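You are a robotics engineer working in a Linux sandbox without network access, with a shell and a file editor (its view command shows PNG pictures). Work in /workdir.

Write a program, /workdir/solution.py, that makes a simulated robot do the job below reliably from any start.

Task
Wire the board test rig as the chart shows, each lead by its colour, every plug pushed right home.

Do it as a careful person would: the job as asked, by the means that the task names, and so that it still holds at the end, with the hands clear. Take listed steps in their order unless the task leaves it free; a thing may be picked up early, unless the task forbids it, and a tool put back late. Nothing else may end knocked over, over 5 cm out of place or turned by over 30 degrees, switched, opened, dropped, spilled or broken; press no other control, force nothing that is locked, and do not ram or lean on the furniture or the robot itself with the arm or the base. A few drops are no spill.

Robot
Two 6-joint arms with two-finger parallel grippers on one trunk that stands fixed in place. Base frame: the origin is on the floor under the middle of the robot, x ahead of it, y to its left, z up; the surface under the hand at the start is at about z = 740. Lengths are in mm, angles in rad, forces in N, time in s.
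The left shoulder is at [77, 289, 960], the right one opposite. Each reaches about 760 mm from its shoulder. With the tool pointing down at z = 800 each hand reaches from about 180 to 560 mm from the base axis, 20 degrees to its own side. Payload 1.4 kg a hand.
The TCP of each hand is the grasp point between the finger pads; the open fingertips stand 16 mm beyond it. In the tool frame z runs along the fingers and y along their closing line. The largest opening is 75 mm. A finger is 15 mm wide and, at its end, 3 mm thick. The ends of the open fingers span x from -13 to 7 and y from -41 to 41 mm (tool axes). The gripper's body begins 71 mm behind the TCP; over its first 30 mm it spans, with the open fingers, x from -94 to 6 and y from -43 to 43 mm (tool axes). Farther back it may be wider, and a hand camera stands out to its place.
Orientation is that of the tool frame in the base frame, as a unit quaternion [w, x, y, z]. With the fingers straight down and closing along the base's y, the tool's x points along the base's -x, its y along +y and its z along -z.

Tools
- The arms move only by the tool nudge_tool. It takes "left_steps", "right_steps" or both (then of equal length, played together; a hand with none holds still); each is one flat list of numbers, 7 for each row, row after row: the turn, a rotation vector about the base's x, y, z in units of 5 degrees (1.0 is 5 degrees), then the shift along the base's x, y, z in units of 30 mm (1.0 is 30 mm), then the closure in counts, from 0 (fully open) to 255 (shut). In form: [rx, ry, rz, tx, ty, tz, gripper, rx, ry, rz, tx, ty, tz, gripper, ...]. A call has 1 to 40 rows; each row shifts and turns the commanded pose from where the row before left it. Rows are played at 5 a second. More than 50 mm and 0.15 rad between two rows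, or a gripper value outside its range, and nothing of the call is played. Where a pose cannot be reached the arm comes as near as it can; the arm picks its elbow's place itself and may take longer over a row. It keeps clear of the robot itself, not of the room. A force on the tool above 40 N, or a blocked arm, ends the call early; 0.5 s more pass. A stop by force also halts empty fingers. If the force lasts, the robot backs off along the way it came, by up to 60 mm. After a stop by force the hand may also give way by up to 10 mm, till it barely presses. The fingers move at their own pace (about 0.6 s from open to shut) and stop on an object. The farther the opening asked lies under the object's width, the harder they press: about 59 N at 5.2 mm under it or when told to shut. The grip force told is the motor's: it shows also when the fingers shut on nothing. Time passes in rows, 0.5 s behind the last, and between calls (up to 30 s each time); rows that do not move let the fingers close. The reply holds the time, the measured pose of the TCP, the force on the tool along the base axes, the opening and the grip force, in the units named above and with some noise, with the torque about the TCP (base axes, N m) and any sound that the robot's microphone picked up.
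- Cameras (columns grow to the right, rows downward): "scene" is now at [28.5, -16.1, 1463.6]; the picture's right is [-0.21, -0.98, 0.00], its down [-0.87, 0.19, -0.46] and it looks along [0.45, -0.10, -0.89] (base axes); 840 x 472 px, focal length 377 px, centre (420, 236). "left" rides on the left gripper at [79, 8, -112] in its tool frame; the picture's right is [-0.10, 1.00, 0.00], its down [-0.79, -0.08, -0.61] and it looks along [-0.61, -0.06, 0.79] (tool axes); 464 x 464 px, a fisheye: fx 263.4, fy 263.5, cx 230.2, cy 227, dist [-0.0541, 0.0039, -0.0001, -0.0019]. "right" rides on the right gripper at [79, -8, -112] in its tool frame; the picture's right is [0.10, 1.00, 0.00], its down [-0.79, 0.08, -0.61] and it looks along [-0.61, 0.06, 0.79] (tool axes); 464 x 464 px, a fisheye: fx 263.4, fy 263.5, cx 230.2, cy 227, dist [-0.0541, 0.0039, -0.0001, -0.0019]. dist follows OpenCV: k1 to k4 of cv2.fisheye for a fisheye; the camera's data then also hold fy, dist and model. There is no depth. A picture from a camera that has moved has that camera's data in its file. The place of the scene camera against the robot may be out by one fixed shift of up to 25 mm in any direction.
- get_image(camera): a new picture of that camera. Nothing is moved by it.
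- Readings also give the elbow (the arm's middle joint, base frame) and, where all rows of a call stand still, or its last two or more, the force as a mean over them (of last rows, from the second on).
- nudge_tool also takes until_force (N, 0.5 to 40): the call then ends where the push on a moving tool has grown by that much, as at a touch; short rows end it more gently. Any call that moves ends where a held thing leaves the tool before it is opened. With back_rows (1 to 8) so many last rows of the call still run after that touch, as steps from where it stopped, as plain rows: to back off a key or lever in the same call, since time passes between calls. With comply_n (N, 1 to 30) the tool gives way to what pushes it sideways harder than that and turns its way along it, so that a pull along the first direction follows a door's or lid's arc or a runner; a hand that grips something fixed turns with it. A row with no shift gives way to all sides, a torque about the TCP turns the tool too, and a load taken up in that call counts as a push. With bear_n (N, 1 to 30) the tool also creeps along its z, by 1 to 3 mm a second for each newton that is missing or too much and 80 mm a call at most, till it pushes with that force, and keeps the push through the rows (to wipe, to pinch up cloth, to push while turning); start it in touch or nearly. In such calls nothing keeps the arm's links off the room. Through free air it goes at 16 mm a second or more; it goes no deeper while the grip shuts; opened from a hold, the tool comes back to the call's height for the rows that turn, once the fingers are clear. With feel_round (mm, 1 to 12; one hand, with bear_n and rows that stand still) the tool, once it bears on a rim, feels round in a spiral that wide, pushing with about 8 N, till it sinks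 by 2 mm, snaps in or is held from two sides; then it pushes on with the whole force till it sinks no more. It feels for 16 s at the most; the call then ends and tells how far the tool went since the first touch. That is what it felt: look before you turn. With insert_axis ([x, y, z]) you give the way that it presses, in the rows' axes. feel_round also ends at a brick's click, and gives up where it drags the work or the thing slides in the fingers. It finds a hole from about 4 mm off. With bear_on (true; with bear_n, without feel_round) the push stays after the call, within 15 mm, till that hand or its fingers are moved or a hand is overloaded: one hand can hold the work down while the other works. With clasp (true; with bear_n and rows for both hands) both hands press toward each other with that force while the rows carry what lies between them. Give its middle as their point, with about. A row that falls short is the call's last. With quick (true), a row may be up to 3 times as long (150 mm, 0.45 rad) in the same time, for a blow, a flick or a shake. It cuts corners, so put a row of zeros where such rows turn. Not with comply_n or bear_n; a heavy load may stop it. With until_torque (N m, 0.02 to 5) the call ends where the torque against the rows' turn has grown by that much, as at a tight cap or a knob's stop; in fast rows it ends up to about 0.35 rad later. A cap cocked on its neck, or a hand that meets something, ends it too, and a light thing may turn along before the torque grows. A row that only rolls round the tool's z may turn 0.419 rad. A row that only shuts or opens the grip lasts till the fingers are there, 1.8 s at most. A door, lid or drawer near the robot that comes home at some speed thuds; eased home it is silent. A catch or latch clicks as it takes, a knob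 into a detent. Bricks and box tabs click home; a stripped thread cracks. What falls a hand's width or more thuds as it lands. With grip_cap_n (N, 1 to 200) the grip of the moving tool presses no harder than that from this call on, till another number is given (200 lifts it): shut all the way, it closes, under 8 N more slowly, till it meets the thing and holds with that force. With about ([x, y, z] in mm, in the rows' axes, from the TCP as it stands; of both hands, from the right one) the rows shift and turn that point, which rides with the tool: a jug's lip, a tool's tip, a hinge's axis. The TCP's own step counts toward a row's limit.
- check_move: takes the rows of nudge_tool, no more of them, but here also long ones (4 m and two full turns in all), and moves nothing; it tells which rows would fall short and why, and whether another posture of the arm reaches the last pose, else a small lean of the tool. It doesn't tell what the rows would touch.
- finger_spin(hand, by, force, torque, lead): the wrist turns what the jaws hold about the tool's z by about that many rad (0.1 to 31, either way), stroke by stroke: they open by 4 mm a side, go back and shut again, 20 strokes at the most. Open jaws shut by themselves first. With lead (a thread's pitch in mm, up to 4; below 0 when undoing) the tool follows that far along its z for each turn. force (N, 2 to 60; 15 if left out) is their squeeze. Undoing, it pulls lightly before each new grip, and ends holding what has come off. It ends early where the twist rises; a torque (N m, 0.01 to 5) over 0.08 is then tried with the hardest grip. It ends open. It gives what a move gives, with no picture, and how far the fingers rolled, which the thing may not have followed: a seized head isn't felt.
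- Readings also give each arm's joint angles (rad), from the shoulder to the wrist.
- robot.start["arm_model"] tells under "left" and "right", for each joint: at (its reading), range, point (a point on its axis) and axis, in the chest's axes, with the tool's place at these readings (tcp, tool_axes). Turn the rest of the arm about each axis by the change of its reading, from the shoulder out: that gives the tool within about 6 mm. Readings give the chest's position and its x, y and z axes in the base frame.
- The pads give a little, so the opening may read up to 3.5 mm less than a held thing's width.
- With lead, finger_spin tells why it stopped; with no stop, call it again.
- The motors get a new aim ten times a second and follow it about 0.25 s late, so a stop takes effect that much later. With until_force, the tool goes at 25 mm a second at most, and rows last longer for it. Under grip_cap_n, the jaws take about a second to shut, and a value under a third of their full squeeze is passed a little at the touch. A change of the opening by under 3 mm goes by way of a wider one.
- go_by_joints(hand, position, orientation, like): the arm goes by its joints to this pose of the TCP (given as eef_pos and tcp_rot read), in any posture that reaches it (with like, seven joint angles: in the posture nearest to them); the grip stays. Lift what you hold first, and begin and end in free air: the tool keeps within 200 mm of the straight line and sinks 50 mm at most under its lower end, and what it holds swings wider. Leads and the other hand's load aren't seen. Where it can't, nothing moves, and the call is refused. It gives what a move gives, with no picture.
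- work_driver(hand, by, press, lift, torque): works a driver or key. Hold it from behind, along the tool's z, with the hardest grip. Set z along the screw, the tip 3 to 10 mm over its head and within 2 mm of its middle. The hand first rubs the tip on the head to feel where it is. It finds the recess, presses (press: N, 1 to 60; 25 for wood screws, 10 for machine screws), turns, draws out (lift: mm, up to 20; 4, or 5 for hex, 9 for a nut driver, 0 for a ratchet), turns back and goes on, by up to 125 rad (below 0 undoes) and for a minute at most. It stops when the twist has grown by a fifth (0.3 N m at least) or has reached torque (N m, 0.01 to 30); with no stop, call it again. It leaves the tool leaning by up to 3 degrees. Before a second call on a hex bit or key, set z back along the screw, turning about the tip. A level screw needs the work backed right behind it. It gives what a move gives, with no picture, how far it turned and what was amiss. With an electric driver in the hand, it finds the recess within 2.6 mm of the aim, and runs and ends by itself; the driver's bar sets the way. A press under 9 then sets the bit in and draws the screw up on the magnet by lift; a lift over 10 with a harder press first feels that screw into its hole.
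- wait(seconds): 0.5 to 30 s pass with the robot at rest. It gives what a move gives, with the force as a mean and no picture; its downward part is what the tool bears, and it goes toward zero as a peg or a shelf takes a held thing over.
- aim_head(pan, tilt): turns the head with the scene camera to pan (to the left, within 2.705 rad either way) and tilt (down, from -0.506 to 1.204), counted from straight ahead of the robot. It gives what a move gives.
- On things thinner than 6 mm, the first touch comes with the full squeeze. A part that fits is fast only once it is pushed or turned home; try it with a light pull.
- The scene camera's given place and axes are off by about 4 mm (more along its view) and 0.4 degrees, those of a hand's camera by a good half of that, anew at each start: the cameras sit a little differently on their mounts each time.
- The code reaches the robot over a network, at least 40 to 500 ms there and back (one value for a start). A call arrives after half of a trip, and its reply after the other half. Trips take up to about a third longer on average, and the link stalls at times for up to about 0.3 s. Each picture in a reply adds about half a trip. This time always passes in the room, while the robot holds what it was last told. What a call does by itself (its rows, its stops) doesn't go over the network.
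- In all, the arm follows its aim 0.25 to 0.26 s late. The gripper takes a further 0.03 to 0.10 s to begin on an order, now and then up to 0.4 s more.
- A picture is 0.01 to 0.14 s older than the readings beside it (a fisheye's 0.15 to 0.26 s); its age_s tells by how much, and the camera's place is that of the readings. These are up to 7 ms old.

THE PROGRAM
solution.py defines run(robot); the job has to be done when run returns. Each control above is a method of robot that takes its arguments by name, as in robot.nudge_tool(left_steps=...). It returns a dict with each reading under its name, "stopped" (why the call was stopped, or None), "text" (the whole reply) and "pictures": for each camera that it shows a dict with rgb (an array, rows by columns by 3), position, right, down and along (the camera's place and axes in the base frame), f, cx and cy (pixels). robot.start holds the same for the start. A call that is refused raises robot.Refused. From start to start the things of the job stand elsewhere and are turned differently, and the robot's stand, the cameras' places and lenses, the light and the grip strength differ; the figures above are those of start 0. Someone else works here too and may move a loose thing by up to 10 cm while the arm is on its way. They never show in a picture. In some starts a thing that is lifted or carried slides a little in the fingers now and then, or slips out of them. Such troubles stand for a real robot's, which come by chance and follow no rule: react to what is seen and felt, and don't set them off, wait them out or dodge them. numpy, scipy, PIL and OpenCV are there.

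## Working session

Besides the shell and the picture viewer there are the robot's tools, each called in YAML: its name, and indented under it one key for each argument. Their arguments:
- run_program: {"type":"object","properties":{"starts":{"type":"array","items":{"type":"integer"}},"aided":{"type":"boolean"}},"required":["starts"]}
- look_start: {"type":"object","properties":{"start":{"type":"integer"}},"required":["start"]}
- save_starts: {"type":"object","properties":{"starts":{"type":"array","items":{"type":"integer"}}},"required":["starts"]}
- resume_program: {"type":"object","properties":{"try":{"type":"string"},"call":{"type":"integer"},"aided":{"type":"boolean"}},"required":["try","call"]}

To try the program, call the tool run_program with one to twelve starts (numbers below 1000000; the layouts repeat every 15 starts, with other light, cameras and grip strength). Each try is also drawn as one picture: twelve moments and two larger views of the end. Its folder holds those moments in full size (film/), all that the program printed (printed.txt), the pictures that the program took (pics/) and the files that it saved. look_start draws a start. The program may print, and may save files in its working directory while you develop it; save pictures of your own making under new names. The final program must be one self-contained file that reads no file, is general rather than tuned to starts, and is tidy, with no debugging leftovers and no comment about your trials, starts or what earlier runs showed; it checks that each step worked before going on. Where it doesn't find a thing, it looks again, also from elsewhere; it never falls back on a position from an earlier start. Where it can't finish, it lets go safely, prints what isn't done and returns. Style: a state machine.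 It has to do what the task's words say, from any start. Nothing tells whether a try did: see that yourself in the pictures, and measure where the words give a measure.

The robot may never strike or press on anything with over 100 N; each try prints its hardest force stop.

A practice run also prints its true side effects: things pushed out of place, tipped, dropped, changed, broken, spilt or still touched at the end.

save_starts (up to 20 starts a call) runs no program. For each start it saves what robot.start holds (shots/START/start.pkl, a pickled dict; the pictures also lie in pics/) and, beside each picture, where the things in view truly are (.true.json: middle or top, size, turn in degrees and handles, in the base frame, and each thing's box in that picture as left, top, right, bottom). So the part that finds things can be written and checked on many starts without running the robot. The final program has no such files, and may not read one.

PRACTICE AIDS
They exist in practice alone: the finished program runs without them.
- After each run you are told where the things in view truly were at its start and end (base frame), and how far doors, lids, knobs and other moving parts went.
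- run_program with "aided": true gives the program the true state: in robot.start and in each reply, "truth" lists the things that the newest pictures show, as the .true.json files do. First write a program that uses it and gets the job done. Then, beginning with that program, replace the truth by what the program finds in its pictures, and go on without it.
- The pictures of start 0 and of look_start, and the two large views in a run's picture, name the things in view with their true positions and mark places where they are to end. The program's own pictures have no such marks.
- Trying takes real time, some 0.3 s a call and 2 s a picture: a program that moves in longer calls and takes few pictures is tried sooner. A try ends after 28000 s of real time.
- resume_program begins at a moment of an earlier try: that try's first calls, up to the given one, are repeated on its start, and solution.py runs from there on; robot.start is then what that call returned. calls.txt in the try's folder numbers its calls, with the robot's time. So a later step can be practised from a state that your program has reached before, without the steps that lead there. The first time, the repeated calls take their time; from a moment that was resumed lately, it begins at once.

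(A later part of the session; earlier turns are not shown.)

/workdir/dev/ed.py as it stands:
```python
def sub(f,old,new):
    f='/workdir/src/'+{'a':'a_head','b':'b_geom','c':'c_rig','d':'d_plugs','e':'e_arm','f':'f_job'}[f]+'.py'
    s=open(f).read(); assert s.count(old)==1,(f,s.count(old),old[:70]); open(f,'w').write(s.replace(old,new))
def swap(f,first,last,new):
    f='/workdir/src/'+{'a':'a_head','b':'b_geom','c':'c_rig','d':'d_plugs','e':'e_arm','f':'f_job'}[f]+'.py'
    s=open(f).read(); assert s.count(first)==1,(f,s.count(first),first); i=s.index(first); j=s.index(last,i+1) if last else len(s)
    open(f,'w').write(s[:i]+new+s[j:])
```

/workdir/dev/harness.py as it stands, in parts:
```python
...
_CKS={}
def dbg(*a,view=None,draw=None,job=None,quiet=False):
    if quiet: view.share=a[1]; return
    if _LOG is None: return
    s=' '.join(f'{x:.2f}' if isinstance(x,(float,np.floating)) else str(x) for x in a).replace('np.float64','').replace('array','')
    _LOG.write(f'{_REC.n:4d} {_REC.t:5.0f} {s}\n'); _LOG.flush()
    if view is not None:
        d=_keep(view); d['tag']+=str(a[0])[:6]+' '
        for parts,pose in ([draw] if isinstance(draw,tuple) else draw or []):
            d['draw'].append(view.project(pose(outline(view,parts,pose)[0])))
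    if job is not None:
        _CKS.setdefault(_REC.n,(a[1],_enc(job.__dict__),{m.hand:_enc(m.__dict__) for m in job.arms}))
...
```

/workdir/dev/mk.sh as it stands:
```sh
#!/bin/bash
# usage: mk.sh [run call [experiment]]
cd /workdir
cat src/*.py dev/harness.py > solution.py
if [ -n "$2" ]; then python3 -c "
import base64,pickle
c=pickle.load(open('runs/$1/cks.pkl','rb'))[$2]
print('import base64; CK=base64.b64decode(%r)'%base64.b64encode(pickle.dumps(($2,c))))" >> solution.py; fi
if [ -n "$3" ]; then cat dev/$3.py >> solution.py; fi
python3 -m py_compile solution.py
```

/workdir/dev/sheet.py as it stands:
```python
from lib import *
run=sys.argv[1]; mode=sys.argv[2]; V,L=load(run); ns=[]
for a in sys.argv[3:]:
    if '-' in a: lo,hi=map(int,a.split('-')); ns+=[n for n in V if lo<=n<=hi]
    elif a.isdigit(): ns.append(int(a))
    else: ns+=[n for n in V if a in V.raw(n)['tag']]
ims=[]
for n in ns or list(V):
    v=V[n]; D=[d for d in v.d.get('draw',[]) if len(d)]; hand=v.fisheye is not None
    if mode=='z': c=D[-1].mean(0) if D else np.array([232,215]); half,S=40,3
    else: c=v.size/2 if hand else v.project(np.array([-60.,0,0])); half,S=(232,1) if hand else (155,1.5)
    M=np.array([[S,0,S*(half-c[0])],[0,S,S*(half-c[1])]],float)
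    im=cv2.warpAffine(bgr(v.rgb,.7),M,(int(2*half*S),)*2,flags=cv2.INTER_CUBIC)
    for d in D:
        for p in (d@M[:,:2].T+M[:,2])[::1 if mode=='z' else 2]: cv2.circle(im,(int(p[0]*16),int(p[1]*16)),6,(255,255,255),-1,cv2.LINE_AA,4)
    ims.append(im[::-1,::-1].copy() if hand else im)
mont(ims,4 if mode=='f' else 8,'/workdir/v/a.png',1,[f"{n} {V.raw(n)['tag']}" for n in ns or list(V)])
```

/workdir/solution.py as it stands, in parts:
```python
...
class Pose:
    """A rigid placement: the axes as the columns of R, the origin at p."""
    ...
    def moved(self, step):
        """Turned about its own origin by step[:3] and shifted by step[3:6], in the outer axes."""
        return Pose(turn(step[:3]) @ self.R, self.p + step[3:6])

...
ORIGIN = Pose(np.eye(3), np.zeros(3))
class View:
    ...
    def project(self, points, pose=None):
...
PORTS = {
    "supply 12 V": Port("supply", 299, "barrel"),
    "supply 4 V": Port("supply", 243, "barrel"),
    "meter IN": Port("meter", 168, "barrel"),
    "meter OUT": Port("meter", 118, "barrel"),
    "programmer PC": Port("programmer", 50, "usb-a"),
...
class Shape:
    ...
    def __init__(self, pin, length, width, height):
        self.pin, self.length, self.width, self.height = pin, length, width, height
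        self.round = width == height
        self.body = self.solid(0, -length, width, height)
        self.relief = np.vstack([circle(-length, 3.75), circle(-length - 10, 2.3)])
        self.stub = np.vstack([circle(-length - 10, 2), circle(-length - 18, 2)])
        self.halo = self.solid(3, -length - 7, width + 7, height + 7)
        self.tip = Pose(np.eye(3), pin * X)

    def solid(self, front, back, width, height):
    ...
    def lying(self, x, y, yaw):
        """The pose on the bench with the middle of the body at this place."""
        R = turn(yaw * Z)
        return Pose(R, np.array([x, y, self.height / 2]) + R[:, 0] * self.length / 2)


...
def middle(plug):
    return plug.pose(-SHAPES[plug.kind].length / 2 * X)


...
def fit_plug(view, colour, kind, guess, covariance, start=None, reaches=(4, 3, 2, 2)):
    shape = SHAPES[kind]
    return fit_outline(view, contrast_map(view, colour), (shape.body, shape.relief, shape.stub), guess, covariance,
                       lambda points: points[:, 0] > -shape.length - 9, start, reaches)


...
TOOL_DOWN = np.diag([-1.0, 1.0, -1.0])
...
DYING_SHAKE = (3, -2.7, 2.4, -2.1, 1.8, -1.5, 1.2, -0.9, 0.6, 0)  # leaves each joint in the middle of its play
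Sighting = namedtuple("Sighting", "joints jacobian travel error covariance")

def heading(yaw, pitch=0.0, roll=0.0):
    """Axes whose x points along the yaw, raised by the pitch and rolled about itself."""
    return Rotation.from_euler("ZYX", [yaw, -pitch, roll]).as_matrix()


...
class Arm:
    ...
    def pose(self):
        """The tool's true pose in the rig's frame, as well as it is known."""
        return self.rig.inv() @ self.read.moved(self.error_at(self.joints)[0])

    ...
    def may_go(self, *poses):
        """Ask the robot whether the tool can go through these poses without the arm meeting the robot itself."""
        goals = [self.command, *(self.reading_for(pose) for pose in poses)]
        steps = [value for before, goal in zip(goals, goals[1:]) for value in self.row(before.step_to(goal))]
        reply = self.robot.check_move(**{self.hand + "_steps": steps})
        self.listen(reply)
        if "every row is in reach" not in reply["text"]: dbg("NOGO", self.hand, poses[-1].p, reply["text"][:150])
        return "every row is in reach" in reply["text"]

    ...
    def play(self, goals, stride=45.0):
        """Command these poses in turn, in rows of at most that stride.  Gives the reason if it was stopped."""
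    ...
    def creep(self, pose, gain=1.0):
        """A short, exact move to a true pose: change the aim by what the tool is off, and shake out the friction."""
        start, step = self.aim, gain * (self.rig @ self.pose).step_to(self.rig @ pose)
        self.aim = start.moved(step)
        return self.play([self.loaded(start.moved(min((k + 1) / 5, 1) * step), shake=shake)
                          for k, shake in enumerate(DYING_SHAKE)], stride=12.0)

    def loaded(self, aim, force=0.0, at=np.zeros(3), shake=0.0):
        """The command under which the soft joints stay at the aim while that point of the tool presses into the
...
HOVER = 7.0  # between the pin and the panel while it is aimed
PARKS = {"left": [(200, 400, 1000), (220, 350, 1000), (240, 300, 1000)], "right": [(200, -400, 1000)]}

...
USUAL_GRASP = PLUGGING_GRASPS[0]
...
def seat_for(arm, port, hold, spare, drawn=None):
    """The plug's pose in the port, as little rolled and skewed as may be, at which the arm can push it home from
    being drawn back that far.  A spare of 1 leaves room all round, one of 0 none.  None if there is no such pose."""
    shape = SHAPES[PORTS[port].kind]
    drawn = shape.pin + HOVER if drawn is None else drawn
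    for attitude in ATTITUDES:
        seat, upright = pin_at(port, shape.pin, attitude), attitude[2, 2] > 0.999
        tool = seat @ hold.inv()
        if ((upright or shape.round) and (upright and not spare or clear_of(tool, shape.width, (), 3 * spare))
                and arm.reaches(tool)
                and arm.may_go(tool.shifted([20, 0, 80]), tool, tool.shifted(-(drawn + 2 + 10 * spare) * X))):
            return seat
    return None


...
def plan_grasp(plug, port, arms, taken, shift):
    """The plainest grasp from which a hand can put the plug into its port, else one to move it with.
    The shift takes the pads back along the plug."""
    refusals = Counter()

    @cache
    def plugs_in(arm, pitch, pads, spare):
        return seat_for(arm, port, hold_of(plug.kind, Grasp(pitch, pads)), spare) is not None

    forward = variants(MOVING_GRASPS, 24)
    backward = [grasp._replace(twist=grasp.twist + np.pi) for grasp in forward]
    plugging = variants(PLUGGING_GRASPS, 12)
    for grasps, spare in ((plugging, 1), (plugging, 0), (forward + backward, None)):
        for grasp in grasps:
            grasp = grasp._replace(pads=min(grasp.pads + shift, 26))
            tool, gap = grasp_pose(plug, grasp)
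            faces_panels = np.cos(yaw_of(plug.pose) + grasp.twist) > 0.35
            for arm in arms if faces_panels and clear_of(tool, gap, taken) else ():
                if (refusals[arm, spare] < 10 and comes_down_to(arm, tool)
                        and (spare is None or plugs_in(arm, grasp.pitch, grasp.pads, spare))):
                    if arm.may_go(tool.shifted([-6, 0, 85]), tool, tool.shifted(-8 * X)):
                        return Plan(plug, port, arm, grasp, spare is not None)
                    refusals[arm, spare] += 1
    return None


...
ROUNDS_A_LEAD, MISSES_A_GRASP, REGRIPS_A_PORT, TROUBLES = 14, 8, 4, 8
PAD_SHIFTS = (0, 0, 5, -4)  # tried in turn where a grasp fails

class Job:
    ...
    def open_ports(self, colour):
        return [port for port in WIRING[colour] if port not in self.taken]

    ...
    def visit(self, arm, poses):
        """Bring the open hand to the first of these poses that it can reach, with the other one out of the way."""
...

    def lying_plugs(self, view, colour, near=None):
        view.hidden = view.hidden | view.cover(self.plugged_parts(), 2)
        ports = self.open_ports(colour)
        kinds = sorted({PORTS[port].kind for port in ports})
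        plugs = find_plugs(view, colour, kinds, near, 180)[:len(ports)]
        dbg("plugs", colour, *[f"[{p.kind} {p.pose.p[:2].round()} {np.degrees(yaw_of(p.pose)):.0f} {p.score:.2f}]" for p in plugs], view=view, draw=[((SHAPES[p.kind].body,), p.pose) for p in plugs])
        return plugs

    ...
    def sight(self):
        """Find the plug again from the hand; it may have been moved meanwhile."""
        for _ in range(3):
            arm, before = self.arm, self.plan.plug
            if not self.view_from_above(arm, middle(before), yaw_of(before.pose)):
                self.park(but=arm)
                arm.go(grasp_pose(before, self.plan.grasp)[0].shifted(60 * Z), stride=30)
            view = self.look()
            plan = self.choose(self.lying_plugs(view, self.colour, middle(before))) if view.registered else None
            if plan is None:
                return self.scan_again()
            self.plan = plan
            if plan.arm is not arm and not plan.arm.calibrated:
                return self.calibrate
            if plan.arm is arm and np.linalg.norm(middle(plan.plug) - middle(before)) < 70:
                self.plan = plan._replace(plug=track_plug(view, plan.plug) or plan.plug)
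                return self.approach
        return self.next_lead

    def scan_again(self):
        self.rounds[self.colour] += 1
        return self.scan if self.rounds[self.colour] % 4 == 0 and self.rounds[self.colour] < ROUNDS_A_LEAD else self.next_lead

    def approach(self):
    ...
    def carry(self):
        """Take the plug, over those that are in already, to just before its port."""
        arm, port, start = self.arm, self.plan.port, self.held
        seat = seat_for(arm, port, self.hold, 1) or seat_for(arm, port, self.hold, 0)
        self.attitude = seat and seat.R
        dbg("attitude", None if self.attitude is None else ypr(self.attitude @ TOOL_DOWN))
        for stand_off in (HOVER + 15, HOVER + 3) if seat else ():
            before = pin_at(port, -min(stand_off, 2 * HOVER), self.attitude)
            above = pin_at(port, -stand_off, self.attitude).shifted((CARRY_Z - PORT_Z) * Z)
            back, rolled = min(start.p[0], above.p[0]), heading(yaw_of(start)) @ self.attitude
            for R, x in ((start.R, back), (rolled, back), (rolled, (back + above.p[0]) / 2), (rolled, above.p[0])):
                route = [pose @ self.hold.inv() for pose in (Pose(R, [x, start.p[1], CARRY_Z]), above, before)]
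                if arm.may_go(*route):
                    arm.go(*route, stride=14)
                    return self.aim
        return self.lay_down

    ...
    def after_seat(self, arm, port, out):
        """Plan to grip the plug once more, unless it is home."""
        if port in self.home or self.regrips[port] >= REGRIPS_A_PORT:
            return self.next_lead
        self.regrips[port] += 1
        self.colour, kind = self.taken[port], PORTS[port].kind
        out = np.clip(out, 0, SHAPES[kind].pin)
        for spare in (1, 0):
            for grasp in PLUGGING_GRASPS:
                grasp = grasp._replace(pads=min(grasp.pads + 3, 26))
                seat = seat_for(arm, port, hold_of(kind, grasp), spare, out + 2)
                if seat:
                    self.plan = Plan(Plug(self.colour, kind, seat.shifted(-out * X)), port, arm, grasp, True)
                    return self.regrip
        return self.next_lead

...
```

```bash
cd /workdir/dev; cat > e_tmp.py <<'E'
from ed import *
sub('e','''        return self.play([self.loaded(start.moved(min((k + 1) / 5, 1) * step), shake=shake)
                          for k, shake in enumerate(DYING_SHAKE)], stride=12.0)''','''        return self.play([self.loaded(start.moved(share * step), shake=shake)
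                          for share, shake in zip(EASING, DYING_SHAKE)], stride=12.0)''')
sub('e','''Sighting = namedtuple''','''EASING = 1 - np.linspace(5, -4, len(DYING_SHAKE)).clip(0) ** 2 / 36  # the share of a short move made at each shake
Sighting = namedtuple''')
sub('e','''        if "every row is in reach" not in reply["text"]: dbg("NOGO", self.hand, poses[-1].p, reply["text"][:150])
''','''        dbg("NOGO", self.hand, poses[-1].p, reply["text"][:150], skip="every row is in reach" in reply["text"])
''')
sub('d','''        self.tip = Pose(np.eye(3), pin * X)
''','')
sub('f','''PARKS = {''','''SPARES = (1, 0.5, 0)  # how much of the wished-for room is left round the gripper at a port
PARKS = {''')
sub('f','''    being drawn back that far.  A spare of 1 leaves room all round, one of 0 none.  None if there is no such pose."""''','''    being drawn back that far.  None if there is no such pose."""''')
sub('f','''    for grasps, spare in ((plugging, 1), (plugging, 0), (forward + backward, None)):''','''    for grasps, spare in [(plugging, spare) for spare in SPARES] + [(forward + backward, None)]:''')
sub('f','''        seat = seat_for(arm, port, self.hold, 1) or seat_for(arm, port, self.hold, 0)
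''','''        seat = next(filter(None, (seat_for(arm, port, self.hold, spare) for spare in SPARES)), None)
''')
sub('f','''        for spare in (1, 0):''','''        for spare in SPARES:''')
h=open('/workdir/dev/harness.py').read()
h=h.replace("quiet=False):\n","quiet=False,skip=False):\n    if skip: return\n")
open('/workdir/dev/harness.py','w').write(h)
E
python3 e_tmp.py; cat > final.sh <<'E'
#!/bin/bash
cd /workdir
cat src/*.py | grep -vE '^\s*dbg\(' > solution.py
python3 -m py_compile solution.py && grep -nE 'dbg|ypr|_tb' solution.py
E
chmod +x final.sh; ./final.sh; cd ..; awk 'length>120{print FILENAME":"FNR": "length": "$0}' solution.py; python3 -c "
import numpy as np; print(1 - np.linspace(5, -4, 10).clip(0) ** 2 / 36)"; python3 -m pyflakes solution.py 2>&1 | head
```

```text
solution.py:209: 121:         slopes = [((view.project((guess @ ORIGIN.moved(total[:6] + 1e-4 * e))(points)) - pixels) * normals).sum(1) / 1e-4
solution.py:434: 121:         corners = np.array([(x, y * width / 2, z * height / 2) for x in (front, back) for y in (-1, 1) for z in (-1, 1)])
solution.py:902: 122:     return sorted(turned, key=lambda grasp: abs(grasp.pitch - USUAL_GRASP.pitch) + abs(grasp.twist) + 2 * abs(grasp.roll))
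solution.py:1135: 134:         return self.visit(arm, [Pose(heading(turned, np.radians(pitch)) @ TOOL_DOWN, [*place[:2], 120] - back * heading(turned)[:, 0])
solution.py:1149: 125:         return [colour for colour in colours if len(self.open_ports(colour)) == 1 and self.rounds[colour] < 6][:1] or colours
solution.py:1168: 121:             room = min((outward * (PORTS[port].y - middle(plug)[1]) for plug in plugs if plug is not pair[0]), default=0)
solution.py:1192: 122:         slid = max((fit_plug(view, self.colour, kind, self.hold, wide, start) for start in starts), key=lambda f: f.share)
solution.py:1303: 126:         return self.scan if self.rounds[self.colour] % 4 == 0 and self.rounds[self.colour] < ROUNDS_A_LEAD else self.next_lead
solution.py:1370: 124:         self.hold = Pose(np.stack([along, across, np.cross(along, across)], 1), lying(-pads * X) * [1, 0, 1] + pads * along)
[0.30555556 0.55555556 0.75       0.88888889 0.97222222 1.
 1.         1.         1.         1.        ]
python3.13: No module named pyflakes
```

```bash
cd /workdir/dev; cat > e_tmp.py <<'E'
from ed import *
sub('b','''        slopes = [((view.project((guess @ ORIGIN.moved(total[:6] + 1e-4 * e))(points)) - pixels) * normals).sum(1) / 1e-4
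                  for e in np.eye(6)]
''','''        nudged = [guess @ ORIGIN.moved(total[:6] + 1e-4 * e) for e in np.eye(6)]
        slopes = [((view.project(other(points)) - pixels) * normals).sum(1) / 1e-4 for other in nudged]
''')
sub('d','''        corners = np.array([(x, y * width / 2, z * height / 2) for x in (front, back) for y in (-1, 1) for z in (-1, 1)])
''','''        corners = np.array([(x, y * width / 2, z * height / 2)
                            for x in (front, back) for y in (-1, 1) for z in (-1, 1)])
''')
sub('f','''    return sorted(turned, key=lambda grasp: abs(grasp.pitch - USUAL_GRASP.pitch) + abs(grasp.twist) + 2 * abs(grasp.roll))
''','''    return sorted(turned, key=lambda g: abs(g.pitch - USUAL_GRASP.pitch) + abs(g.twist) + 2 * abs(g.roll))
''')
swap('f','''        return self.visit(arm, [Pose(heading(turned''','''    def lying_plugs''','''        poses = [Pose(heading(turned, np.radians(pitch)) @ TOOL_DOWN, [*place[:2], 120] - back * heading(turned)[:, 0])
                 for turned in (np.clip(yaw, -0.6, 0.6), 0, -0.6, 0.6) for back, pitch in OVERLOOKS]
        return self.visit(arm, poses)

''')
sub('f','''PAD_SHIFTS = (0, 0, 5, -4)''','''OVERLOOKS = ((45, 22), (20, 30), (70, 30), (110, 36), (10, 10), (-15, 15))  # how far back, and the pitch in degrees
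PAD_SHIFTS = (0, 0, 5, -4)''')
sub('f','''        return [colour for colour in colours if len(self.open_ports(colour)) == 1 and self.rounds[colour] < 6][:1] or colours
''','''        begun = [colour for colour in colours if len(self.open_ports(colour)) == 1 and self.rounds[colour] < 6]
        return begun[:1] or colours
''')
sub('f','''            room = min((outward * (PORTS[port].y - middle(plug)[1]) for plug in plugs if plug is not pair[0]), default=0)
''','''            others = [middle(plug)[1] for plug in plugs if plug is not pair[0]]
            room = min((outward * (PORTS[port].y - y) for y in others), default=0)
''')
sub('f','''        slid = max((fit_plug(view, self.colour, kind, self.hold, wide, start) for start in starts), key=lambda f: f.share)
''','''        fits = [fit_plug(view, self.colour, kind, self.hold, wide, start) for start in starts]
        slid = max(fits, key=lambda other: other.share)
''')
sub('f','''    def scan_again(self):
        self.rounds[self.colour] += 1
        return self.scan if self.rounds[self.colour] % 4 == 0 and self.rounds[self.colour] < ROUNDS_A_LEAD else self.next_lead
''','''    def lost(self):
        """The hand didn't find the plug: look again from the head and, now and then, with the hands."""
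        self.rounds[self.colour] += 1
        rounds = self.rounds[self.colour]
        return self.scan if rounds % 4 == 0 and rounds < ROUNDS_A_LEAD else self.next_lead
''')
sub('f','''                return self.scan_again()
''','''                return self.lost
''')
sub('f','''        self.hold = Pose(np.stack([along, across, np.cross(along, across)], 1), lying(-pads * X) * [1, 0, 1] + pads * along)
''','''        front = lying(-pads * X) * [1, 0, 1] + pads * along
        self.hold = Pose(np.stack([along, across, np.cross(along, across)], 1), front)
''')
E
python3 e_tmp.py; ./final.sh; cd ..; awk 'length>120{print FILENAME":"FNR": "length}' solution.py; python3 - <<'E'
import ast,re,collections
s=open('/workdir/solution.py').read()
names=collections.Counter(re.findall(r'[A-Za-z_]\w*',s))
t=ast.parse(s)
for n in ast.walk(t):
    for k in ([n.name] if isinstance(n,(ast.FunctionDef,ast.ClassDef)) else [n.id] if isinstance(n,ast.Name) and isinstance(n.ctx,ast.Store) else [n.attr] if isinstance(n,ast.Attribute) and isinstance(n.ctx,ast.Store) else []):
        if names[k]<2: print('unused',k,n.lineno)
E
dev/mk.sh
```

```text
unused __matmul__ 46
unused __call__ 49
```

run_program:
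  starts: [107,110,111,113,114,115,117,118]
  aided: false

```text
start 107: the program ran to its end; ended at 526 s after 348 calls; force stops 0; side effects: none; picture: runs/028_start107/film.png
truly, at the start (base frame, mm): red lead middle [314.0, 102.0, 743.0]; red plug middle [405.0, 121.0, 746.0], turned -96.0 degrees; red plug middle [400.0, 66.0, 746.0], turned -96.0 degrees; black lead middle [314.0, -30.0, 743.0]; black plug middle [392.0, 21.0, 746.0], turned -73.0 degrees; black plug middle [408.0, -32.0, 746.0], turned -73.0 degrees; blue lead middle [379.0, -148.0, 742.0]; blue plug middle [468.0, -120.0, 744.0], turned -90.0 degrees; blue plug middle [466.0, -176.0, 744.0], turned -90.0 degrees; yellow lead middle [317.0, -294.0, 743.0]; yellow plug middle [394.0, -237.0, 745.0], turned -71.0 degrees; yellow plug middle [412.0, -290.0, 745.0], turned -71.0 degrees
truly, at the end (base frame, mm): red lead middle [413.0, 163.0, 758.0]; red plug middle [501.0, 200.0, 770.0], turned -90.0 degrees; red plug middle [501.0, 125.0, 770.0], turned -90.0 degrees; black lead middle [425.0, -20.0, 762.0]; black plug middle [501.0, 75.0, 770.0], turned -89.0 degrees; black plug middle [500.0, -112.0, 771.0], turned -91.0 degrees; blue lead middle [415.0, -100.0, 757.0]; blue plug middle [500.0, -43.0, 770.0], turned -90.0 degrees; blue plug middle [499.0, -158.0, 770.0], turned -91.0 degrees; yellow lead middle [413.0, -292.0, 756.0]; yellow plug middle [502.0, -250.0, 770.0], turned -90.0 degrees; yellow plug middle [503.0, -335.0, 770.0], turned -90.0 degrees; orange back cover middle [416.0, -550.0, 768.0], turned -90.0 degrees; rugged phone middle [435.0, -550.0, 759.0], turned -90.0 degrees; burnt port board middle [365.0, -690.0, 756.0],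 turned -90.0 degrees; board rest middle [365.0, -690.0, 746.0], turned -90.0 degrees
All leads are plugged in and home.

start 110: the program ran to its end; ended at 394 s after 344 calls; force stops 0; side effects: none; picture: runs/028_start110/film.png
truly, at the start (base frame, mm): red lead middle [307.0, 138.0, 743.0]; red plug middle [399.0, 155.0, 746.0], turned -97.0 degrees; red plug middle [392.0, 100.0, 746.0], turned -97.0 degrees; black lead middle [310.0, 36.0, 743.0]; black plug middle [403.0, 41.0, 746.0], turned -104.0 degrees; black plug middle [389.0, -14.0, 746.0], turned -104.0 degrees; blue lead middle [315.0, -69.0, 742.0]; blue plug middle [405.0, -92.0, 744.0], turned -122.0 degrees; blue plug middle [375.0, -139.0, 744.0], turned -122.0 degrees; yellow lead middle [360.0, -222.0, 743.0]; yellow plug middle [450.0, -189.0, 745.0], turned -87.0 degrees; yellow plug middle [453.0, -245.0, 745.0], turned -87.0 degrees
truly, at the end (base frame, mm): red lead middle [413.0, 162.0, 758.0]; red plug middle [501.0, 200.0, 770.0], turned -90.0 degrees; red plug middle [501.0, 125.0, 770.0], turned -90.0 degrees; black lead middle [425.0, -19.0, 763.0]; black plug middle [501.0, 75.0, 771.0], turned -90.0 degrees; black plug middle [500.0, -112.0, 770.0], turned -91.0 degrees; blue lead middle [415.0, -100.0, 757.0]; blue plug middle [500.0, -43.0, 770.0], turned -90.0 degrees; blue plug middle [499.0, -158.0, 770.0], turned -90.0 degrees; yellow lead middle [414.0, -292.0, 757.0]; yellow plug middle [503.0, -250.0, 770.0], turned -90.0 degrees; yellow plug middle [503.0, -335.0, 770.0], turned -90.0 degrees; orange back cover middle [416.0, -550.0, 768.0], turned -90.0 degrees; rugged phone middle [435.0, -550.0, 759.0], turned -90.0 degrees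; burnt port board middle [365.0, -690.0, 756.0], turned -90.0 degrees; board rest middle [365.0, -690.0, 746.0], turned -90.0 degrees
All leads are plugged in and home.

start 111: the program ran to its end; ended at 392 s after 366 calls; force stops 1, the hardest at 40 N; side effects: none; picture: runs/028_start111/film.png
truly, at the start (base frame, mm): red lead middle [284.0, 252.0, 743.0]; red plug middle [375.0, 228.0, 746.0], turned -122.0 degrees; red plug middle [345.0, 181.0, 746.0], turned -122.0 degrees; black lead middle [313.0, 108.0, 743.0]; black plug middle [405.0, 127.0, 746.0], turned -96.0 degrees; black plug middle [399.0, 71.0, 746.0], turned -96.0 degrees; blue lead middle [373.0, 35.0, 742.0]; blue plug middle [463.0, 59.0, 744.0], turned -92.0 degrees; blue plug middle [460.0, 3.0, 744.0], turned -92.0 degrees; yellow lead middle [340.0, -71.0, 743.0]; yellow plug middle [436.0, -67.0, 745.0], turned -105.0 degrees; yellow plug middle [421.0, -121.0, 745.0], turned -105.0 degrees; orange back cover middle [416.0, -450.0, 768.0], turned -90.0 degrees; rugged phone middle [435.0, -450.0, 759.0], turned -90.0 degrees
truly, at the end (base frame, mm): red lead middle [413.0, 263.0, 758.0]; red plug middle [501.0, 300.0, 770.0], turned -90.0 degrees; red plug middle [501.0, 225.0, 770.0], turned -91.0 degrees; black lead middle [425.0, 81.0, 762.0]; black plug middle [501.0, 175.0, 771.0], turned -90.0 degrees; black plug middle [501.0, -12.0, 770.0], turned -91.0 degrees; blue lead middle [415.0, 0.0, 757.0]; blue plug middle [501.0, 57.0, 770.0], turned -90.0 degrees; blue plug middle [499.0, -58.0, 770.0], turned -90.0 degrees; yellow lead middle [414.0, -193.0, 758.0]; yellow plug middle [503.0, -150.0, 770.0], turned -90.0 degrees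; yellow plug middle [503.0, -235.0, 770.0], turned -91.0 degrees; orange back cover middle [416.0, -450.0, 768.0], turned -90.0 degrees; burnt port board middle [365.0, -590.0, 756.0], turned -90.0 degrees; rugged phone middle [435.0, -450.0, 759.0], turned -90.0 degrees; board rest middle [365.0, -590.0, 746.0], turned -90.0 degrees
All leads are plugged in and home.

start 113: the program ran to its end; ended at 486 s after 349 calls; force stops 0; side effects: none; picture: runs/028_start113/film.png
truly, at the start (base frame, mm): red lead middle [259.0, 142.0, 743.0]; red plug middle [335.0, 198.0, 746.0], turned -71.0 degrees; red plug middle [352.0, 145.0, 746.0], turned -71.0 degrees; black lead middle [223.0, 27.0, 743.0]; black plug middle [310.0, 56.0, 746.0], turned -90.0 degrees; black plug middle [315.0, -7.0, 746.0], turned -95.0 degrees; blue lead middle [335.0, -18.0, 742.0]; blue plug middle [422.0, 15.0, 744.0], turned -88.0 degrees; blue plug middle [425.0, -41.0, 744.0], turned -87.0 degrees; yellow lead middle [305.0, -229.0, 743.0]; yellow plug middle [392.0, -190.0, 745.0], turned -83.0 degrees; yellow plug middle [399.0, -246.0, 745.0], turned -83.0 degrees; orange back cover middle [366.0, -500.0, 768.0], turned -90.0 degrees; rugged phone middle [385.0, -500.0, 759.0], turned -90.0 degrees
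truly, at the end (base frame, mm): red lead middle [363.0, 212.0, 758.0]; red plug middle [451.0, 250.0, 770.0], turned -90.0 degrees; red plug middle [451.0, 175.0, 770.0], turned -90.0 degrees; black lead middle [375.0, 30.0, 763.0]; black plug middle [451.0, 125.0, 771.0], turned -89.0 degrees; black plug middle [450.0, -62.0, 770.0], turned -90.0 degrees; blue lead middle [365.0, -50.0, 757.0]; blue plug middle [450.0, 7.0, 770.0], turned -90.0 degrees; blue plug middle [449.0, -108.0, 770.0], turned -91.0 degrees; yellow lead middle [364.0, -243.0, 758.0]; yellow plug middle [453.0, -200.0, 770.0], turned -90.0 degrees; yellow plug middle [453.0, -285.0, 770.0], turned -90.0 degrees; orange back cover middle [366.0, -500.0, 768.0], turned -90.0 degrees; rugged phone middle [385.0, -500.0, 759.0], turned -90.0 degrees; burnt port board middle [315.0, -640.0, 756.0], turned -90.0 degrees; board rest middle [315.0, -640.0, 746.0], turned -90.0 degrees
All leads are plugged in and home.

start 114: the program ran to its end; ended at 398 s after 355 calls; force stops 0; side effects: none; picture: runs/028_start114/film.png
truly, at the start (base frame, mm): red lead middle [388.0, 78.0, 743.0]; red plug middle [449.0, 142.0, 746.0], turned -53.0 degrees; red plug middle [483.0, 97.0, 746.0], turned -53.0 degrees; black lead middle [288.0, 22.0, 743.0]; black plug middle [381.0, 32.0, 746.0], turned -101.0 degrees; black plug middle [371.0, -23.0, 746.0], turned -100.0 degrees; blue lead middle [363.0, -129.0, 742.0]; blue plug middle [439.0, -75.0, 744.0], turned -72.0 degrees; blue plug middle [455.0, -128.0, 744.0], turned -72.0 degrees; yellow lead middle [310.0, -269.0, 743.0]; yellow plug middle [402.0, -242.0, 745.0], turned -91.0 degrees; yellow plug middle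 [401.0, -298.0, 745.0], turned -91.0 degrees; orange back cover middle [416.0, -550.0, 768.0], turned -90.0 degrees; rugged phone middle [435.0, -550.0, 759.0], turned -90.0 degrees
truly, at the end (base frame, mm): red lead middle [414.0, 174.0, 758.0]; red plug middle [501.0, 200.0, 770.0], turned -90.0 degrees; red plug middle [501.0, 125.0, 770.0], turned -90.0 degrees; black lead middle [425.0, -20.0, 762.0]; black plug middle [501.0, 75.0, 771.0], turned -89.0 degrees; black plug middle [500.0, -112.0, 771.0], turned -91.0 degrees; blue lead middle [415.0, -100.0, 757.0]; blue plug middle [500.0, -43.0, 770.0], turned -90.0 degrees; blue plug middle [499.0, -158.0, 770.0], turned -91.0 degrees; yellow lead middle [414.0, -292.0, 756.0]; yellow plug middle [503.0, -250.0, 770.0], turned -90.0 degrees; yellow plug middle [503.0, -335.0, 770.0], turned -90.0 degrees; orange back cover middle [416.0, -550.0, 768.0], turned -90.0 degrees; rugged phone middle [435.0, -550.0, 759.0], turned -90.0 degrees; burnt port board middle [365.0, -690.0, 756.0], turned -90.0 degrees; board rest middle [365.0, -690.0, 746.0], turned -90.0 degrees
All leads are plugged in and home.

start 115: the program ran to its end; ended at 471 s after 378 calls; force stops 0; side effects: none; picture: runs/028_start115/film.png
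truly, at the start (base frame, mm): red lead middle [242.0, 182.0, 742.0]; red plug middle [332.0, 209.0, 746.0], turned -91.0 degrees; red plug middle [331.0, 154.0, 746.0], turned -91.0 degrees; black lead middle [370.0, 118.0, 743.0]; black plug middle [467.0, 121.0, 746.0], turned -114.0 degrees; black plug middle [445.0, 70.0, 746.0], turned -114.0 degrees; blue lead middle [333.0, 5.0, 742.0]; blue plug middle [424.0, 26.0, 744.0], turned -95.0 degrees; blue plug middle [418.0, -30.0, 744.0], turned -95.0 degrees; yellow lead middle [365.0, -136.0, 743.0]; yellow plug middle [436.0, -72.0, 745.0], turned -65.0 degrees; yellow plug middle [459.0, -123.0, 745.0], turned -65.0 degrees; orange back cover middle [416.0, -450.0, 768.0], turned -90.0 degrees; rugged phone middle [435.0, -450.0, 759.0], turned -90.0 degrees
truly, at the end (base frame, mm): red lead middle [413.0, 262.0, 758.0]; red plug middle [501.0, 300.0, 770.0], turned -90.0 degrees; red plug middle [501.0, 225.0, 770.0], turned -90.0 degrees; black lead middle [426.0, 78.0, 762.0]; black plug middle [501.0, 175.0, 771.0], turned -89.0 degrees; black plug middle [501.0, -12.0, 770.0], turned -91.0 degrees; blue lead middle [415.0, -2.0, 756.0]; blue plug middle [500.0, 57.0, 770.0], turned -90.0 degrees; blue plug middle [499.0, -58.0, 770.0], turned -90.0 degrees; yellow lead middle [414.0, -193.0, 758.0]; yellow plug middle [503.0, -150.0, 770.0], turned -90.0 degrees; yellow plug middle [503.0, -235.0, 770.0], turned -90.0 degrees; orange back cover middle [416.0, -450.0, 768.0], turned -90.0 degrees; burnt port board middle [365.0, -590.0, 756.0], turned -90.0 degrees; rugged phone middle [435.0, -450.0, 759.0], turned -90.0 degrees; board rest middle [365.0, -590.0, 746.0], turned -90.0 degrees
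All leads are plugged in and home.

start 117: the program ran to its end; ended at 440 s after 380 calls; force stops 0; side effects: none; picture: runs/028_start117/film.png
truly, at the start (base frame, mm): red lead middle [342.0, 159.0, 743.0]; red plug middle [435.0, 173.0, 746.0], turned -99.0 degrees; red plug middle [426.0, 118.0, 746.0], turned -99.0 degrees; black lead middle [275.0, 36.0, 743.0]; black plug middle [363.0, 69.0, 746.0], turned -87.0 degrees; black plug middle [365.0, 12.0, 746.0], turned -88.0 degrees; blue lead middle [380.0, 47.0, 742.0]; blue plug middle [472.0, 64.0, 744.0], turned -98.0 degrees; blue plug middle [463.0, 8.0, 744.0], turned -98.0 degrees; yellow lead middle [366.0, -133.0, 743.0]; yellow plug middle [459.0, -114.0, 745.0], turned -95.0 degrees; yellow plug middle [454.0, -169.0, 745.0], turned -95.0 degrees; orange back cover middle [416.0, -500.0, 768.0], turned -90.0 degrees
truly, at the end (base frame, mm): red lead middle [413.0, 212.0, 758.0]; red plug middle [501.0, 250.0, 770.0], turned -90.0 degrees; red plug middle [501.0, 175.0, 771.0], turned -90.0 degrees; black lead middle [425.0, 32.0, 761.0]; black plug middle [500.0, 124.0, 770.0], turned -88.0 degrees; black plug middle [500.0, -62.0, 771.0], turned -92.0 degrees; blue lead middle [458.0, -53.0, 785.0]; blue plug middle [500.0, 7.0, 770.0], turned -90.0 degrees; blue plug middle [499.0, -108.0, 771.0], turned -89.0 degrees; yellow lead middle [414.0, -243.0, 758.0]; yellow plug middle [503.0, -200.0, 770.0], turned -90.0 degrees; yellow plug middle [503.0, -285.0, 770.0], turned -90.0 degrees; orange back cover middle [416.0, -500.0, 768.0], turned -90.0 degrees; rugged phone middle [435.0, -500.0, 759.0], turned -90.0 degrees; burnt port board middle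 [365.0, -640.0, 756.0], turned -90.0 degrees; board rest middle [365.0, -640.0, 746.0], turned -90.0 degrees
All leads are plugged in and home.

start 118: the program ran to its end; ended at 409 s after 355 calls; force stops 0; side effects: none; picture: runs/028_start118/film.png
truly, at the start (base frame, mm): red lead middle [309.0, 114.0, 743.0]; red plug middle [392.0, 157.0, 746.0], turned -80.0 degrees; red plug middle [402.0, 102.0, 746.0], turned -80.0 degrees; black lead middle [295.0, -2.0, 743.0]; black plug middle [385.0, 21.0, 746.0], turned -93.0 degrees; black plug middle [383.0, -35.0, 746.0], turned -93.0 degrees; blue lead middle [368.0, -141.0, 742.0]; blue plug middle [443.0, -84.0, 744.0], turned -70.0 degrees; blue plug middle [460.0, -137.0, 744.0], turned -70.0 degrees; yellow lead middle [323.0, -298.0, 743.0]; yellow plug middle [403.0, -245.0, 745.0], turned -73.0 degrees; yellow plug middle [419.0, -299.0, 745.0], turned -73.0 degrees; orange back cover middle [416.0, -550.0, 768.0], turned -90.0 degrees; rugged phone middle [435.0, -550.0, 759.0], turned -90.0 degrees
truly, at the end (base frame, mm): red lead middle [413.0, 163.0, 759.0]; red plug middle [501.0, 200.0, 770.0], turned -90.0 degrees; red plug middle [501.0, 125.0, 771.0], turned -91.0 degrees; black lead middle [425.0, -20.0, 762.0]; black plug middle [501.0, 74.0, 770.0], turned -89.0 degrees; black plug middle [500.0, -112.0, 770.0], turned -91.0 degrees; blue lead middle [415.0, -100.0, 757.0]; blue plug middle [500.0, -43.0, 770.0], turned -90.0 degrees; blue plug middle [499.0, -158.0, 770.0], turned -90.0 degrees; yellow lead middle [414.0, -292.0, 757.0]; yellow plug middle [503.0, -250.0, 770.0], turned -91.0 degrees; yellow plug middle [503.0, -335.0, 770.0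], turned -90.0 degrees; orange back cover middle [416.0, -550.0, 768.0], turned -90.0 degrees; rugged phone middle [435.0, -550.0, 759.0], turned -90.0 degrees; burnt port board middle [365.0, -690.0, 756.0], turned -90.0 degrees; board rest middle [365.0, -690.0, 746.0], turned -90.0 degrees
All leads are plugged in and home.
```

```bash
cd /workdir; python3 dev/sum.py 028; d=runs/028_start111;  n=$(grep -n "force" $d/dbg.txt | head -1 | cut -d: -f1); sed -n "$((n-8)),$((n+5))p" $d/dbg.txt | cut -c1-180
```

```text
028:107 | 15 L:4V slid@23 slid@26 * | 53 L:IN * | 93 R:AUDIO * | 131 R:IN p * | 171 R:PHONE * | 207 R:DATA * | 245 R:POWER PART slid@262 slid@266 * | 289 R:OUT * || 348 calls 526s 
028:110 | 16 L:4V * | 56 L:IN * | 96 R:IN * | 136 R:AUDIO * | 172 R:PHONE * | 210 R:DATA * | 246 R:POWER slid@261 * | 286 L:OUT * || 344 calls 394s 
028:111 | 16 L:4V FORCE@21 * | 58 L:IN[39,12,0] * | 100 R:IN * | 138 R:AUDIO * | 176 L:PHONE * | 216 R:DATA * | 258 L:POWER PART slid@275 * | 304 L:OUT * || 366 calls 392s 
028:113 | 16 L:4V x * | 58 L:IN * | 100 R:AUDIO p * | 140 R:IN * | 178 L:PHONE * | 218 R:DATA * | 252 R:POWER x * | 290 R:OUT[39,-12,0] * || 349 calls 485s 
028:114 | 15 L:4V * | 57 L:IN * | 95 R:AUDIO * | 131 R:IN * | 171 R:PHONE * | 207 R:DATA m * | 255 R:POWER slid@270 * | 295 R:OUT * || 355 calls 398s 
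028:115 x5 | 25 L:4V[39,-12,0] x * | 63 L:IN[39,12,0] * SCAN@94 | 108 R:IN * SCAN@137 | 147 R:AUDIO * | 185 L:PHONE * SCAN@218 | 228 R:DATA * | 266 L:POWER PART d * | 312 L:OUT slid@323 * || 378 calls 471s 
028:117 | 16 L:4V * | 52 L:IN * | 92 R:IN p * | 128 R:AUDIO * | 164 R:DATA * | 200 L:PHONE * | 240 L:OUT slid@248 slid@251 slid@255 slid@265 p * | 280 L:POWER[39,24,0] p p p REGRIP@312 * REGRIP@328 p p slid@344 p || 380 calls 440s 
028:118 | 15 L:4V * | 53 L:IN * | 99 R:AUDIO * | 135 R:IN * | 169 R:PHONE * | 207 R:DATA * | 249 R:POWER PART * | 293 R:OUT * || 355 calls 409s 
  10     9 calibrate left [-2.47  0.65  1.51] 1.00
  10     9 state sight
  14    12 plugs red [barrel [-128.  164.] -32 0.86] [barrel [-157.  116.] -32 0.85]
  16    12 track [-127.25  162.92    6.04] [-32.43   0.61   0.02] share 0.98
  16    12 state approach
  16    12 plan left supply 4 V [39.  0.  0.] 17 True
  17    14 state straddle
  18    14 track [-127.07  163.14    5.78] [-32.77  -0.53   0.03] share 0.98
  21    19 STOPPED left stopped in row 7 (left hand): the force on the tool passed its limit at 40 N (the readings are from after the 
  22    19 track [-127.    163.21    5.98] [-32.87  -0.07   0.03] share 0.91
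  22    19 down -0.46 -0.40 0.85 False
  22    19 state grip
  23    20 gap 10.50
  24    20 hold [ 0.01 -0.18  0.31  0.17 -0.17  0.08] 0.68 wide [-0.11  0.4   0.27] 0.81
```

View /workdir/runs/028_start117/film.png

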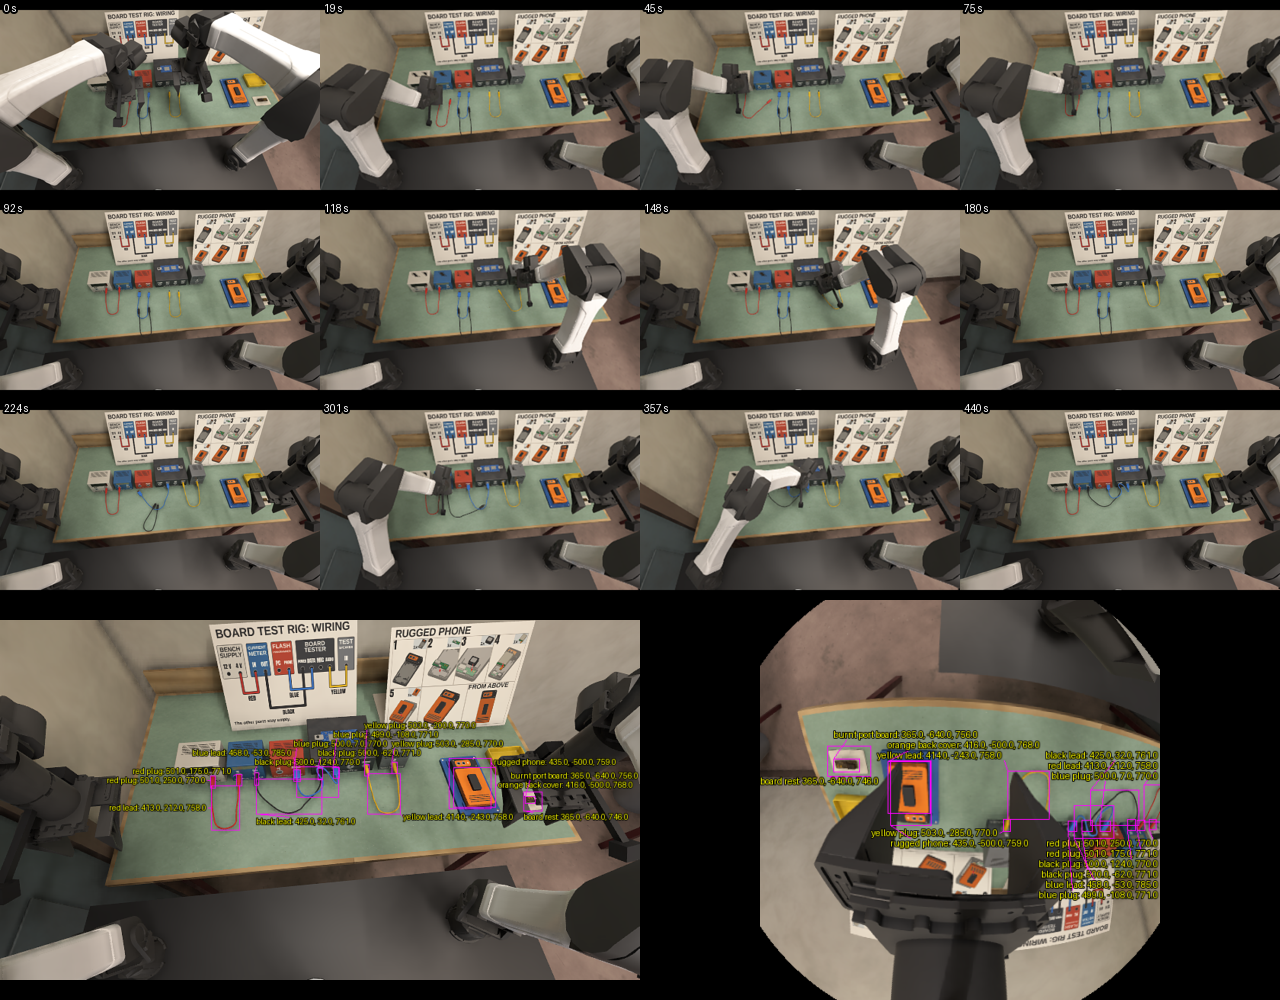

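```bash
cd /workdir; awk '$1>=88 && $1<=108' runs/028_start115/dbg.txt | cut -c1-170 | head -30; echo; awk '$1>=280 && $1<=350' runs/028_start117/dbg.txt | grep -v "state\|track" | cut -c1-150
```

```text
  91   107 seat meter IN [ 0.91 -0.13  0.01] share 1.00
  91   107 state next_lead
  91   107 state survey
  94   112 plugs yellow
  94   112 plugs blue
  94   112 plugs black [barrel [-32.  58.] -22 0.74]
  94   112 room yellow [270.]
  94   112 room blue [63.]
  94   112 room black [inf]
  94   112 state scan
  97   115 jump [  1.64 -12.21  -1.75]
  97   115 plugs yellow [jack [ -67. -124.] 25 0.86] [jack [ -44. -174.] 25 0.82]
  99   115 state calibrate
 102   118 calibrate right [-0.06  1.91  0.73] 1.00
 102   118 state sight
 106   122 jump [ 1.35 -9.43 -2.66]
 106   122 plugs yellow [jack [ -68. -124.] 25 0.86] [jack [ -43. -174.] 25 0.85]
 108   122 track [ -43.68 -173.88    5.47] [24.9   0.67 -0.02] share 0.98
 108   122 state approach
 108   122 plan right speaker IN [39.  0.  0.] 17 True

 280   324 plan left tester POWER [39. 24.  0.] 17 True
 286   334 down 0.36 -2.11 1.70 False
 287   338 gap 10.70
 288   338 hold [-0.   -1.63 -0.29 -1.89 -0.05 -0.58] 0.81 wide [-4.04 -0.29 -0.62] 0.86
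 291   340 hold [-0.01 -0.25  0.21  0.05 -0.1   0.2 ] 0.81 wide [-2.63  0.94  0.41] 0.86
 292   340 attitude [ 0. -0.  0.]
 295   343 hold [-0.   -0.18  0.   -0.02  0.02 -0.03] 0.52 wide [ 7.85 -0.52 -4.07] 0.63
 299   349 off [ 2.25 -0.02 -0.26] 0.80
 301   355 tip [ 9.42 -0.12 -0.31] aim [0. 0.]
 303   357 hold [ 0.   -0.32  0.55 -0.1  -0.28  0.2 ] 0.50 wide [-2.89 -1.14  1.36] 0.67
 303   357 pushed 13.00 [11.57 -0.62 -0.29] False
 304   361 STOPPED left stopped in row 9 (left hand): the arm was blocked; the commanded pose is now the measured one
 305   361 jump [4.18 1.57 0.69]
 305   361 hold [ 0.   -0.08  0.02 -0.17  0.06 -0.2 ] 0.27 wide [16.25  0.97  0.46] 0.50
 305   361 pushed 17.00 [ 9.54 -0.58 -0.48] False
 306   364 STOPPED left stopped in row 12 (left hand): the arm was blocked; the commanded pose is now the measured one
 307   364 hold [ 0.   -0.29 -0.04  0.35  0.1   0.36] 0.29 wide [6.84 0.63 0.89] 0.50
 307   364 pushed 22.00 [ 9.57 -0.67 -0.45] False
 311   368 seat tester POWER [-4.9   0.11 -0.01] share 0.20
 321   380 regrip gap 10.40
 322   380 hold [ 0.   -0.47  0.   -1.36 -0.01 -1.31] 0.31 wide [ 1.56 -0.35 -2.02] 0.38
 323   383 TEXT ['heard: snap']
 327   388 seat tester POWER [-0.95  0.07 -0.01] share 0.40
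 337   400 regrip gap 10.40
 338   400 hold [-0.    1.27 -0.32  0.68  0.25  0.18] 0.30 wide [-1.03  0.19  2.46] 0.44
 340   403 jump [-5.68 -3.2  -1.03]
 340   403 hold [ 0.   -0.34  0.09 -0.27 -0.03 -0.13] 0.18 wide [11.03  1.04  3.01] 0.50
 340   403 pushed 13.00 [11.61 -0.   -0.2 ] False
 342   405 hold [ 0.   -0.05 -0.04  0.05 -0.    0.07] 0.32 wide [5.46 1.04 2.46] 0.50
 342   405 pushed 17.00 [11.57 -0.01 -0.41] False
 343   409 STOPPED left stopped in row 9 (left hand): the arm was blocked; the commanded pose is now the measured one
 344   409 jump [5.41 2.44 1.19]
 344   409 hold [ 0.   -0.13 -0.09 -0.09  0.06 -0.08] 0.19 wide [5.13 0.54 2.03] 0.69
 344   409 pushed 22.00 [11.13  0.29 -0.8 ] False
 348   413 seat tester POWER [ 1.33  0.23 -0.01] share 0.56
```

```bash
cd /workdir/dev; python3 sheet.py 028_start117 f 282 286 296-304 310-312 320-328 350-380 | tail -1
```

```text
(no output)
```

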